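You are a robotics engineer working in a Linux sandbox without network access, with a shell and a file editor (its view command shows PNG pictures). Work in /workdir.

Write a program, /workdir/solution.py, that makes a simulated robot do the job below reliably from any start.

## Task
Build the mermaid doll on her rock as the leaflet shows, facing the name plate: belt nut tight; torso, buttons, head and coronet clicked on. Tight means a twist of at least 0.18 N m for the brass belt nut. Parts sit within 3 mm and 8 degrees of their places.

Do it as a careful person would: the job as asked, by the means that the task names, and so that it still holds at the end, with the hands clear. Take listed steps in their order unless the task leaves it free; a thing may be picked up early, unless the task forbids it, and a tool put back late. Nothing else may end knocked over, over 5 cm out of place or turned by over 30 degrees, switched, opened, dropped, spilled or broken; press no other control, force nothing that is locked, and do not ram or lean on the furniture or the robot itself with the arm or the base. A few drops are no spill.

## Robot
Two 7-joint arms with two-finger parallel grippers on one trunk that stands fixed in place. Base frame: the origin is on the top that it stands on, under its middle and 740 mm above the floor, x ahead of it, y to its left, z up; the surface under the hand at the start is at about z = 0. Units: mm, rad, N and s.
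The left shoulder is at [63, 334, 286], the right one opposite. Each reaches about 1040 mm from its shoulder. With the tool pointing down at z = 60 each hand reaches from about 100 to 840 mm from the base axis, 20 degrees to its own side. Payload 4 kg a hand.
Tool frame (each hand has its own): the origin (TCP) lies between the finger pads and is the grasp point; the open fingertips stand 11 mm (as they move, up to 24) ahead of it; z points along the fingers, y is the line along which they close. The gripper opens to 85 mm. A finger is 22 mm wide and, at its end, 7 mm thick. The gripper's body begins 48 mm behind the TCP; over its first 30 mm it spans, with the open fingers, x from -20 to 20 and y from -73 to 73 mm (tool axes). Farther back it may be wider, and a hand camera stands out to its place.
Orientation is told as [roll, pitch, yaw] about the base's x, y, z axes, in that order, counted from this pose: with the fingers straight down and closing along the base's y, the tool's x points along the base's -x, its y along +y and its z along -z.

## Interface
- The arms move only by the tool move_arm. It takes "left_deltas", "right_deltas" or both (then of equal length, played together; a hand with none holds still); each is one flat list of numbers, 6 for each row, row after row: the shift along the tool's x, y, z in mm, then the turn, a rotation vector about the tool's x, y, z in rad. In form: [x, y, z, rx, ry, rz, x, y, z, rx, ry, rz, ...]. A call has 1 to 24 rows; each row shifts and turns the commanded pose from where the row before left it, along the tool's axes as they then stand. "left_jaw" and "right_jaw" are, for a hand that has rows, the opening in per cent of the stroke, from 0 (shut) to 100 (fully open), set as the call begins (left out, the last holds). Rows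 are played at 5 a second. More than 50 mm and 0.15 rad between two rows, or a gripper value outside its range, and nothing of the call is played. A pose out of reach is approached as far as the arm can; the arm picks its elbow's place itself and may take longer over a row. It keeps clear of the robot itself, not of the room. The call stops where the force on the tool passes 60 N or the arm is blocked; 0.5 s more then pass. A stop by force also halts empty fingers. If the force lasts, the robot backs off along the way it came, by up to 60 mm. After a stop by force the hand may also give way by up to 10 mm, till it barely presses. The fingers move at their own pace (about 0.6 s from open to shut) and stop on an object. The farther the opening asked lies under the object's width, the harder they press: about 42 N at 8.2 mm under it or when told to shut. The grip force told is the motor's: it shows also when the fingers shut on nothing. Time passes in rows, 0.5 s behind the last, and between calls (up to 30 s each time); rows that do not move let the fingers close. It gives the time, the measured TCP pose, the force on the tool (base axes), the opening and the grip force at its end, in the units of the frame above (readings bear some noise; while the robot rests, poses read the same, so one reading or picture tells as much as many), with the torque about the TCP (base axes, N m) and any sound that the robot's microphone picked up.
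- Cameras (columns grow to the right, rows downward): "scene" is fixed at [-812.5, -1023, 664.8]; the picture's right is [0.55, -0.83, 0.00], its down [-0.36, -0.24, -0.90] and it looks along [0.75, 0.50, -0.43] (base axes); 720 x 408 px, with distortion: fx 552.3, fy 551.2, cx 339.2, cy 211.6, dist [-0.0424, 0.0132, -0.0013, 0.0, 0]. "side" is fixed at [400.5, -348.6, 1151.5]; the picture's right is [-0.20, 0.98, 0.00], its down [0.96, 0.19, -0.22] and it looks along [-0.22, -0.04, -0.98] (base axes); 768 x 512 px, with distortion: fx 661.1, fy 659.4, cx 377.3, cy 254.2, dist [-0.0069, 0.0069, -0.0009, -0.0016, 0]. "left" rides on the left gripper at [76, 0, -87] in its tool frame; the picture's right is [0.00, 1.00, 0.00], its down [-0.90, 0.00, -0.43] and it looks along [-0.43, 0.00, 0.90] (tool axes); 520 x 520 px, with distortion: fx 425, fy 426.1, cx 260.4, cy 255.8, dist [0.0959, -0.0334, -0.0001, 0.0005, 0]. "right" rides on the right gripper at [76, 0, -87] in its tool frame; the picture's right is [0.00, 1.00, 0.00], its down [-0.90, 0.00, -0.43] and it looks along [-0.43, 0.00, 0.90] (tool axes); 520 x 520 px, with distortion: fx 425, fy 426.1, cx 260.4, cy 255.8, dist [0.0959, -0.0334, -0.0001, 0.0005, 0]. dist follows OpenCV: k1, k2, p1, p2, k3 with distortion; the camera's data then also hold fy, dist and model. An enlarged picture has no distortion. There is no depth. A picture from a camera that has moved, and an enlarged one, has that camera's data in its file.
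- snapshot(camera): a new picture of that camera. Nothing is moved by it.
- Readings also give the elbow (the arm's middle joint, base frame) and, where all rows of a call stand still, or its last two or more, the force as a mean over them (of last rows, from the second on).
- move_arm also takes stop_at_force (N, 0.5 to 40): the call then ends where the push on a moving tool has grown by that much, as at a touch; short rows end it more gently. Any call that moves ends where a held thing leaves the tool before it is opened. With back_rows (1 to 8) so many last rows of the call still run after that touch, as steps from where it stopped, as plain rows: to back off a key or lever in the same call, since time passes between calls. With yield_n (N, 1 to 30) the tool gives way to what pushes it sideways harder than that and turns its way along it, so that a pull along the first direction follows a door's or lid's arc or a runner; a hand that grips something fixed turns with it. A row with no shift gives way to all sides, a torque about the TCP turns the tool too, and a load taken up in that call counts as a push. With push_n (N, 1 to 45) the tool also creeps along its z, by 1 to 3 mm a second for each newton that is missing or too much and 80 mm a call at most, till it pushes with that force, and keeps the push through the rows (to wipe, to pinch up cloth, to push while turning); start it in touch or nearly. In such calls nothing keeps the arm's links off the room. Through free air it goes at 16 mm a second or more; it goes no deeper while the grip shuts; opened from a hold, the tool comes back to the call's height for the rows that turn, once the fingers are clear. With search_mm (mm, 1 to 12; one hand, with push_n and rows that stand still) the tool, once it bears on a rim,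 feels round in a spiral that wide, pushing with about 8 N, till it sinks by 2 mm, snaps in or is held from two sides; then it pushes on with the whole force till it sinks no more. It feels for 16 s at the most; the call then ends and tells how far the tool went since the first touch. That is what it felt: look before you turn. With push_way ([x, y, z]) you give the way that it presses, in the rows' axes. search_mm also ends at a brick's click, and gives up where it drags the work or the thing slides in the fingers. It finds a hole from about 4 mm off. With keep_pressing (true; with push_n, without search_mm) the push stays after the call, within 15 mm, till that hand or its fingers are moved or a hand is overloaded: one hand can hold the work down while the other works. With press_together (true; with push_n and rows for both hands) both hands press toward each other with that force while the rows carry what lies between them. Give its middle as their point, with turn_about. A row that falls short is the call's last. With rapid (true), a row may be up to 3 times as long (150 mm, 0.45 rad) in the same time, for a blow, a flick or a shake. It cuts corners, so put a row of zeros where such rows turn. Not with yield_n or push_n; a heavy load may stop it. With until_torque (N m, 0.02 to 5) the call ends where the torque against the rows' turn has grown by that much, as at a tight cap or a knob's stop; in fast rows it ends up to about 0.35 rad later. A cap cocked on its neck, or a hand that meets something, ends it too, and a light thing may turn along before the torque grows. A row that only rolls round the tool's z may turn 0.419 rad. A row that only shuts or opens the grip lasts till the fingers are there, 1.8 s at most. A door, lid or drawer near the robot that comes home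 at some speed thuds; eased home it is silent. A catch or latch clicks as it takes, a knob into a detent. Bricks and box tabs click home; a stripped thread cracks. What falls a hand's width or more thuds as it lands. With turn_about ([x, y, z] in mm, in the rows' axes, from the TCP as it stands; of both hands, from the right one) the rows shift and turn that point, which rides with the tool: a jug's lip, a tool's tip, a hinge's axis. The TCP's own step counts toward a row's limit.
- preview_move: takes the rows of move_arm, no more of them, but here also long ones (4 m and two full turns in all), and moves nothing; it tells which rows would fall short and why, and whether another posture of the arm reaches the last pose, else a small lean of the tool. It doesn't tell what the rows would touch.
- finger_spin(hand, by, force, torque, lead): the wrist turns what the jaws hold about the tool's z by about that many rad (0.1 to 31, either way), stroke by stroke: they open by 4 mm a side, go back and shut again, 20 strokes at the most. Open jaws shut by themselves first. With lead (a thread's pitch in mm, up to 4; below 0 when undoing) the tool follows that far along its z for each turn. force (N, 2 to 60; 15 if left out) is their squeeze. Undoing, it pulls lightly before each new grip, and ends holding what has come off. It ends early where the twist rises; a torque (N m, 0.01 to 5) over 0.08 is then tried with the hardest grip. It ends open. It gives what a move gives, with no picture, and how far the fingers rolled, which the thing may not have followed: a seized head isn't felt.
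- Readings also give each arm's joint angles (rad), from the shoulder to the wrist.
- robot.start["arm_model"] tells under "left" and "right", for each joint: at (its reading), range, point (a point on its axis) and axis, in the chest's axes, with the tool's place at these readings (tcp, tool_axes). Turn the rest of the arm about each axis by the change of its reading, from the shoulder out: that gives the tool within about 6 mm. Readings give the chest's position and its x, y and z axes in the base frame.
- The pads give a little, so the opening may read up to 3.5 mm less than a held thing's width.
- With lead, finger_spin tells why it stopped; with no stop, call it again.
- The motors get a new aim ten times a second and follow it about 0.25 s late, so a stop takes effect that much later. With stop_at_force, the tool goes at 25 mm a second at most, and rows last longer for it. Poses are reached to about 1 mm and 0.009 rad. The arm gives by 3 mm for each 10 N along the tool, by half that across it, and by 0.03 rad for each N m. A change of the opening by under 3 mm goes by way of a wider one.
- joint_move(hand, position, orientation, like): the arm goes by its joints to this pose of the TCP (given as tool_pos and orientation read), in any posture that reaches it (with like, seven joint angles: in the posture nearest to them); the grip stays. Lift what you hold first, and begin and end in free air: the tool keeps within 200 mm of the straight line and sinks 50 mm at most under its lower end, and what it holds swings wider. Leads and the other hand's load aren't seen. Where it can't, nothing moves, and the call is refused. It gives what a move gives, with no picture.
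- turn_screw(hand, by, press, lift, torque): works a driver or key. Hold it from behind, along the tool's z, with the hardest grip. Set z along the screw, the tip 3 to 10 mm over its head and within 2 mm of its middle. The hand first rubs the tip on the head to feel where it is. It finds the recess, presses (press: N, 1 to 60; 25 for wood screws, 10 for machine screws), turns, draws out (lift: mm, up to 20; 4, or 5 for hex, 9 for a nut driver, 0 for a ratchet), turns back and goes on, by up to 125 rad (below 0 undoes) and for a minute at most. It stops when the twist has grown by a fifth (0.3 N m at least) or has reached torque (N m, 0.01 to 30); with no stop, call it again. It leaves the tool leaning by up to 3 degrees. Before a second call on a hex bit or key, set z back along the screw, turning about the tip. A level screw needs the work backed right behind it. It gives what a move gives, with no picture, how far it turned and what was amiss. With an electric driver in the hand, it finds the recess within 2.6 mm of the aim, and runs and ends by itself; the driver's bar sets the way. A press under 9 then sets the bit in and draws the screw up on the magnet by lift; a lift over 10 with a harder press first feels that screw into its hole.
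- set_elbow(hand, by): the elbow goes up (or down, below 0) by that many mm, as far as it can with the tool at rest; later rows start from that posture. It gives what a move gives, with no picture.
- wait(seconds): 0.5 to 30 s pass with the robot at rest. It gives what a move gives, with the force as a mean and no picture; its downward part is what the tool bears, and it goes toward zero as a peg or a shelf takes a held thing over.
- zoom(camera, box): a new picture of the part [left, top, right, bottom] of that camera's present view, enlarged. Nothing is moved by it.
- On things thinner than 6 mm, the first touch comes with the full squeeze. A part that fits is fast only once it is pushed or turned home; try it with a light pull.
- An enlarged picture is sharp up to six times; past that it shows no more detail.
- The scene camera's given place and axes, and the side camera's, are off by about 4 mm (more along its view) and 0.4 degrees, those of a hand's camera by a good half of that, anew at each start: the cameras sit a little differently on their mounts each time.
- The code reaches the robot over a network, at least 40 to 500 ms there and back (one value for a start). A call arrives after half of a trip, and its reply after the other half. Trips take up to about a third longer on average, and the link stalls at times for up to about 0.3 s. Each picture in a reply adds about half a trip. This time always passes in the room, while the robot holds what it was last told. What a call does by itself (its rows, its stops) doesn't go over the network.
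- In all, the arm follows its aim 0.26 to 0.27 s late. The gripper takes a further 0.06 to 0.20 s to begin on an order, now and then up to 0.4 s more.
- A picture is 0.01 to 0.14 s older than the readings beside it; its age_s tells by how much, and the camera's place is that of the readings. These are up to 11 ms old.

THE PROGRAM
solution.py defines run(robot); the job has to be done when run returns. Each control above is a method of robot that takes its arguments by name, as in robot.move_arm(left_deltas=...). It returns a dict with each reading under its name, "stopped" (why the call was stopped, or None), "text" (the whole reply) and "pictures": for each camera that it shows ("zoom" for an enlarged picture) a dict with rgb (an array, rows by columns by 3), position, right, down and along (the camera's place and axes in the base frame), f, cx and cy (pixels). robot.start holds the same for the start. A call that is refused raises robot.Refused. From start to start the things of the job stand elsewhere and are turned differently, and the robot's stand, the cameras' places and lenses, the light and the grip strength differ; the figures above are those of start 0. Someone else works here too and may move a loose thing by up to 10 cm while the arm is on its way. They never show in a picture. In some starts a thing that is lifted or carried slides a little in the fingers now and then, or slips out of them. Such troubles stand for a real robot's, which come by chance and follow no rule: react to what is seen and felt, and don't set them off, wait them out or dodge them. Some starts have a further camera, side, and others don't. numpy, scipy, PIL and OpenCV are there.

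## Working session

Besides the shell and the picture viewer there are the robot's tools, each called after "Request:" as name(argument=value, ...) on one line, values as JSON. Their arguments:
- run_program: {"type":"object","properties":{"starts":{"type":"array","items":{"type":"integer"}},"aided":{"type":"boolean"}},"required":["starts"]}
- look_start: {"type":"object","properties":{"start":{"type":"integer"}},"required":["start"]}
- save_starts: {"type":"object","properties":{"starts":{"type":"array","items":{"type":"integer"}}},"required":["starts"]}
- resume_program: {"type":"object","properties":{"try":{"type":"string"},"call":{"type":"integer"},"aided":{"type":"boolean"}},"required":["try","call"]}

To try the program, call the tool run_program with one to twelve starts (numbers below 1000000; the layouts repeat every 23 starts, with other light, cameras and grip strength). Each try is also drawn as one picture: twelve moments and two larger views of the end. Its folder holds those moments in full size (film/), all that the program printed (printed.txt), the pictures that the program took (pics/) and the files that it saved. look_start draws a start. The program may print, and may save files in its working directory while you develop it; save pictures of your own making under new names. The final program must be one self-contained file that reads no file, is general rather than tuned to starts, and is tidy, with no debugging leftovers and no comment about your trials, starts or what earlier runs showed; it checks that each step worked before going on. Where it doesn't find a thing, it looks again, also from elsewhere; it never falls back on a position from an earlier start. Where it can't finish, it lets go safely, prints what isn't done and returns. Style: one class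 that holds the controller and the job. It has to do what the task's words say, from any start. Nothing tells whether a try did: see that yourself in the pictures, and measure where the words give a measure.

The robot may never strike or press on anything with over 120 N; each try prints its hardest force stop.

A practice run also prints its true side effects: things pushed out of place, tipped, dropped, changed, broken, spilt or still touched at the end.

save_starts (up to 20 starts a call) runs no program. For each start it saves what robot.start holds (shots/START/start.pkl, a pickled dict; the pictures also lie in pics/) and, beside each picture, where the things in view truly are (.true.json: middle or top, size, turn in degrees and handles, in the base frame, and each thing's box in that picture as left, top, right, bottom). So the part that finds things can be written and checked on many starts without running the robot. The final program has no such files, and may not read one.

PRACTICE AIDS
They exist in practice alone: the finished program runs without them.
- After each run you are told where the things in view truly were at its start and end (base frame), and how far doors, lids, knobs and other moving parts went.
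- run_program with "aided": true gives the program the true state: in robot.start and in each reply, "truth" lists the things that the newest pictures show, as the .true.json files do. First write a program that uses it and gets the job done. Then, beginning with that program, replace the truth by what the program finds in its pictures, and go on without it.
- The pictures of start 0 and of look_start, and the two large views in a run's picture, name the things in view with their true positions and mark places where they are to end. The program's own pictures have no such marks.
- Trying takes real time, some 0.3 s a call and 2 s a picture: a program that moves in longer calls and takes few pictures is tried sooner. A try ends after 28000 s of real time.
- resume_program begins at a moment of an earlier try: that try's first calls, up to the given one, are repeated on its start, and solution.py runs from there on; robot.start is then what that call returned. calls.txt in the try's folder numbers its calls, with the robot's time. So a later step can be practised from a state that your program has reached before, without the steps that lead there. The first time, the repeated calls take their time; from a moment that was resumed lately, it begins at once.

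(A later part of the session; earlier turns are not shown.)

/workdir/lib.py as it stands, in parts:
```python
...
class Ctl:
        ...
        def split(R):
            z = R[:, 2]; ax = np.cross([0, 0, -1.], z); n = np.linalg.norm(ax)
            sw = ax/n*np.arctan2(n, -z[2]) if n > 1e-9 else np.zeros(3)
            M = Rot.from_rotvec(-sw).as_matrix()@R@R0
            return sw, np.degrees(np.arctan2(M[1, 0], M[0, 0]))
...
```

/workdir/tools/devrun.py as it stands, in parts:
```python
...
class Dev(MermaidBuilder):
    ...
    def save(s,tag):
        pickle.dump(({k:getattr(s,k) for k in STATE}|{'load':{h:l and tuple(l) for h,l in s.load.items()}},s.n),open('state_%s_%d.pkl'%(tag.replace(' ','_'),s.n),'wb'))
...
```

View /tmp/end033.png

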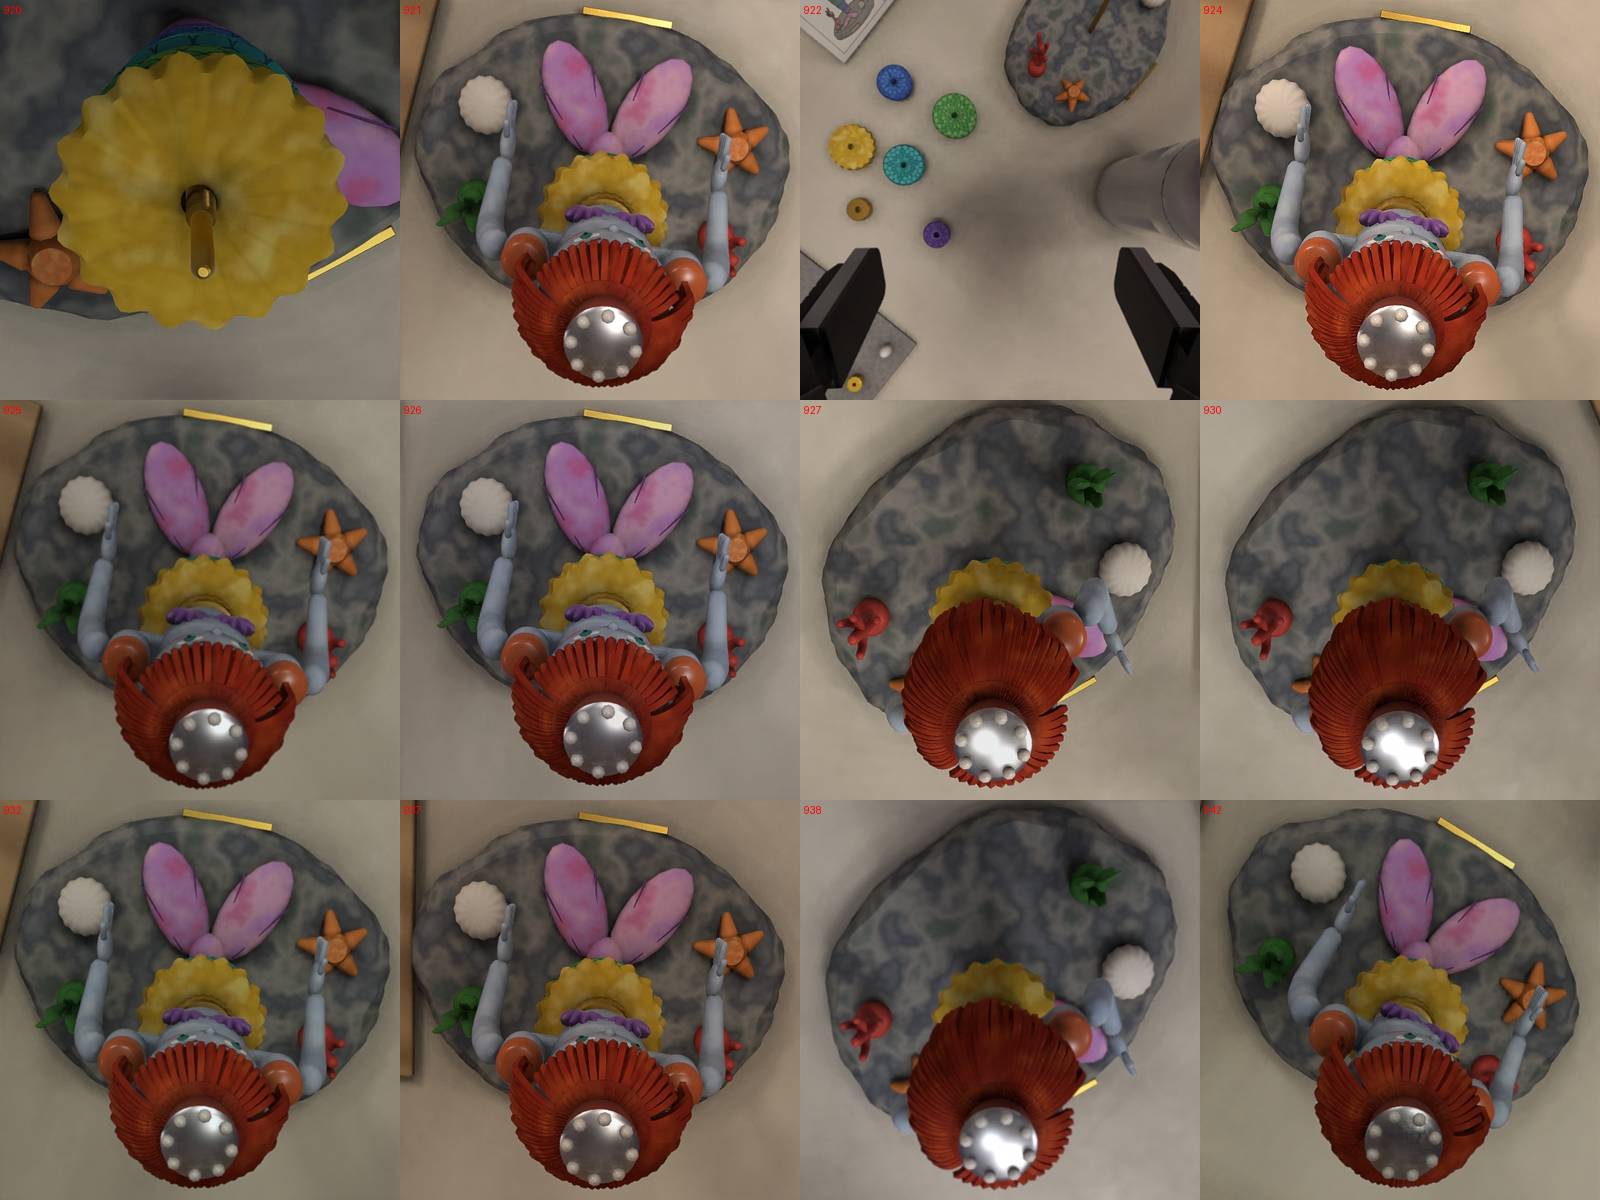

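```bash
cd /workdir; cmp solution.py tidy_033.py && echo same; grep -n -E "^import|^from|open\(|truth" solution.py; timeout 25 python3 - <<'E'
import glob
from PIL import Image, ImageDraw
F=sorted(glob.glob('runs/033_start922/pics/*.png'),key=lambda p:(int(p.split('/')[-1].split('_')[0]),p))[4:84]
W=Image.new('RGB',(10*170,8*170))
for i,f in enumerate(F):
    im=Image.open(f).convert('RGB'); im.thumbnail((170,170)); ImageDraw.Draw(im).text((2,2),f.split('/')[-1][:-4],fill='yellow'); W.paste(im,(i%10*170,i//10*170))
W.save('/tmp/f922.png')
E
```

```text
same
6:import itertools
7:from collections import Counter, namedtuple
9:import cv2
10:import numpy as np
11:from scipy.spatial import ConvexHull, cKDTree
12:from scipy.spatial.transform import Rotation
855:    def is_open(self, hand, pose, rise, opening, points):
1128:                               and self.is_open(hand, way[-1] @ grip, 70, width + 12, points)), None)
1188:                        and self.is_open(hand, tool, 45, width, points)):
1693:            if self.is_open(choice.hand, self.poses[name] @ choice.grip, 70, choice.width + 12, self.obstacles()):
```

View /tmp/f922.png

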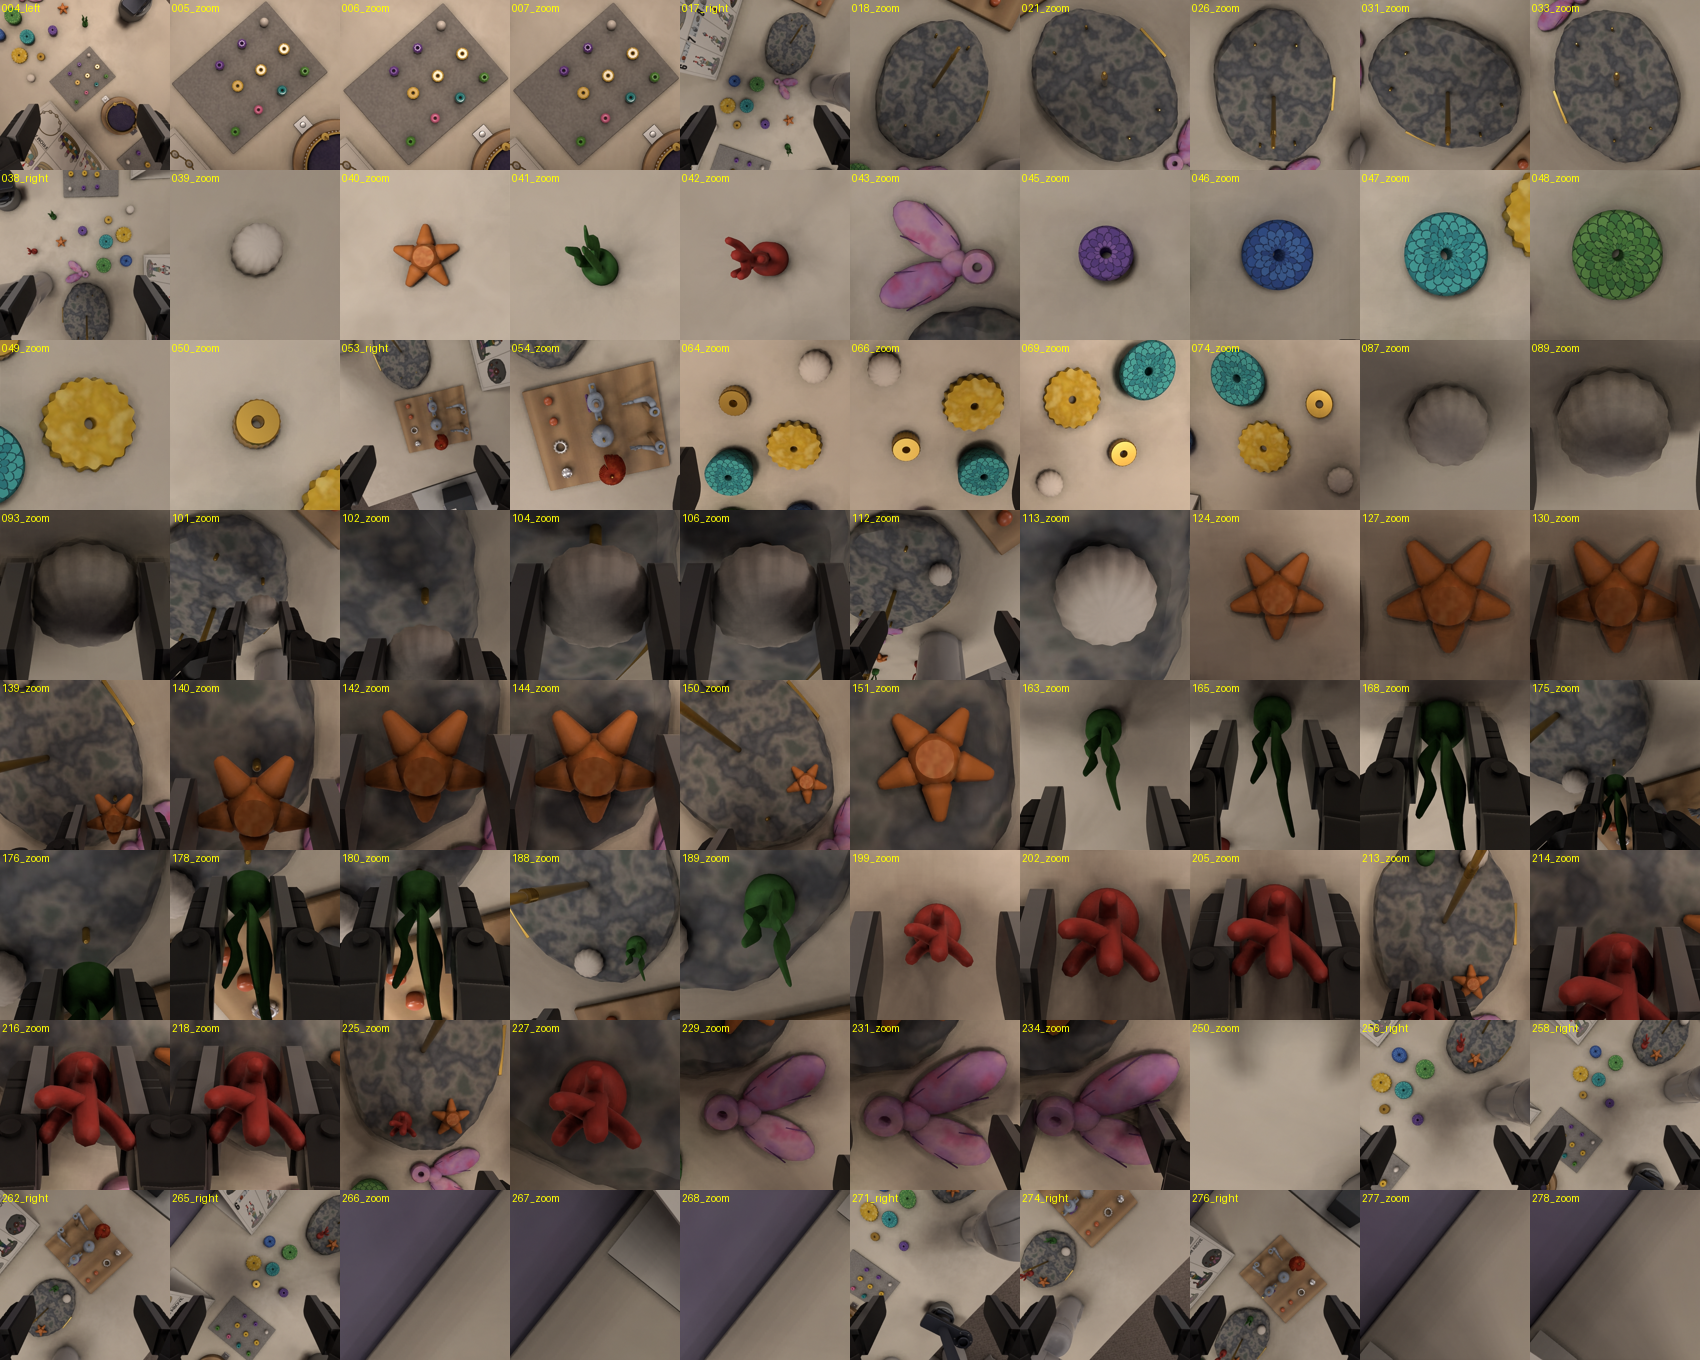

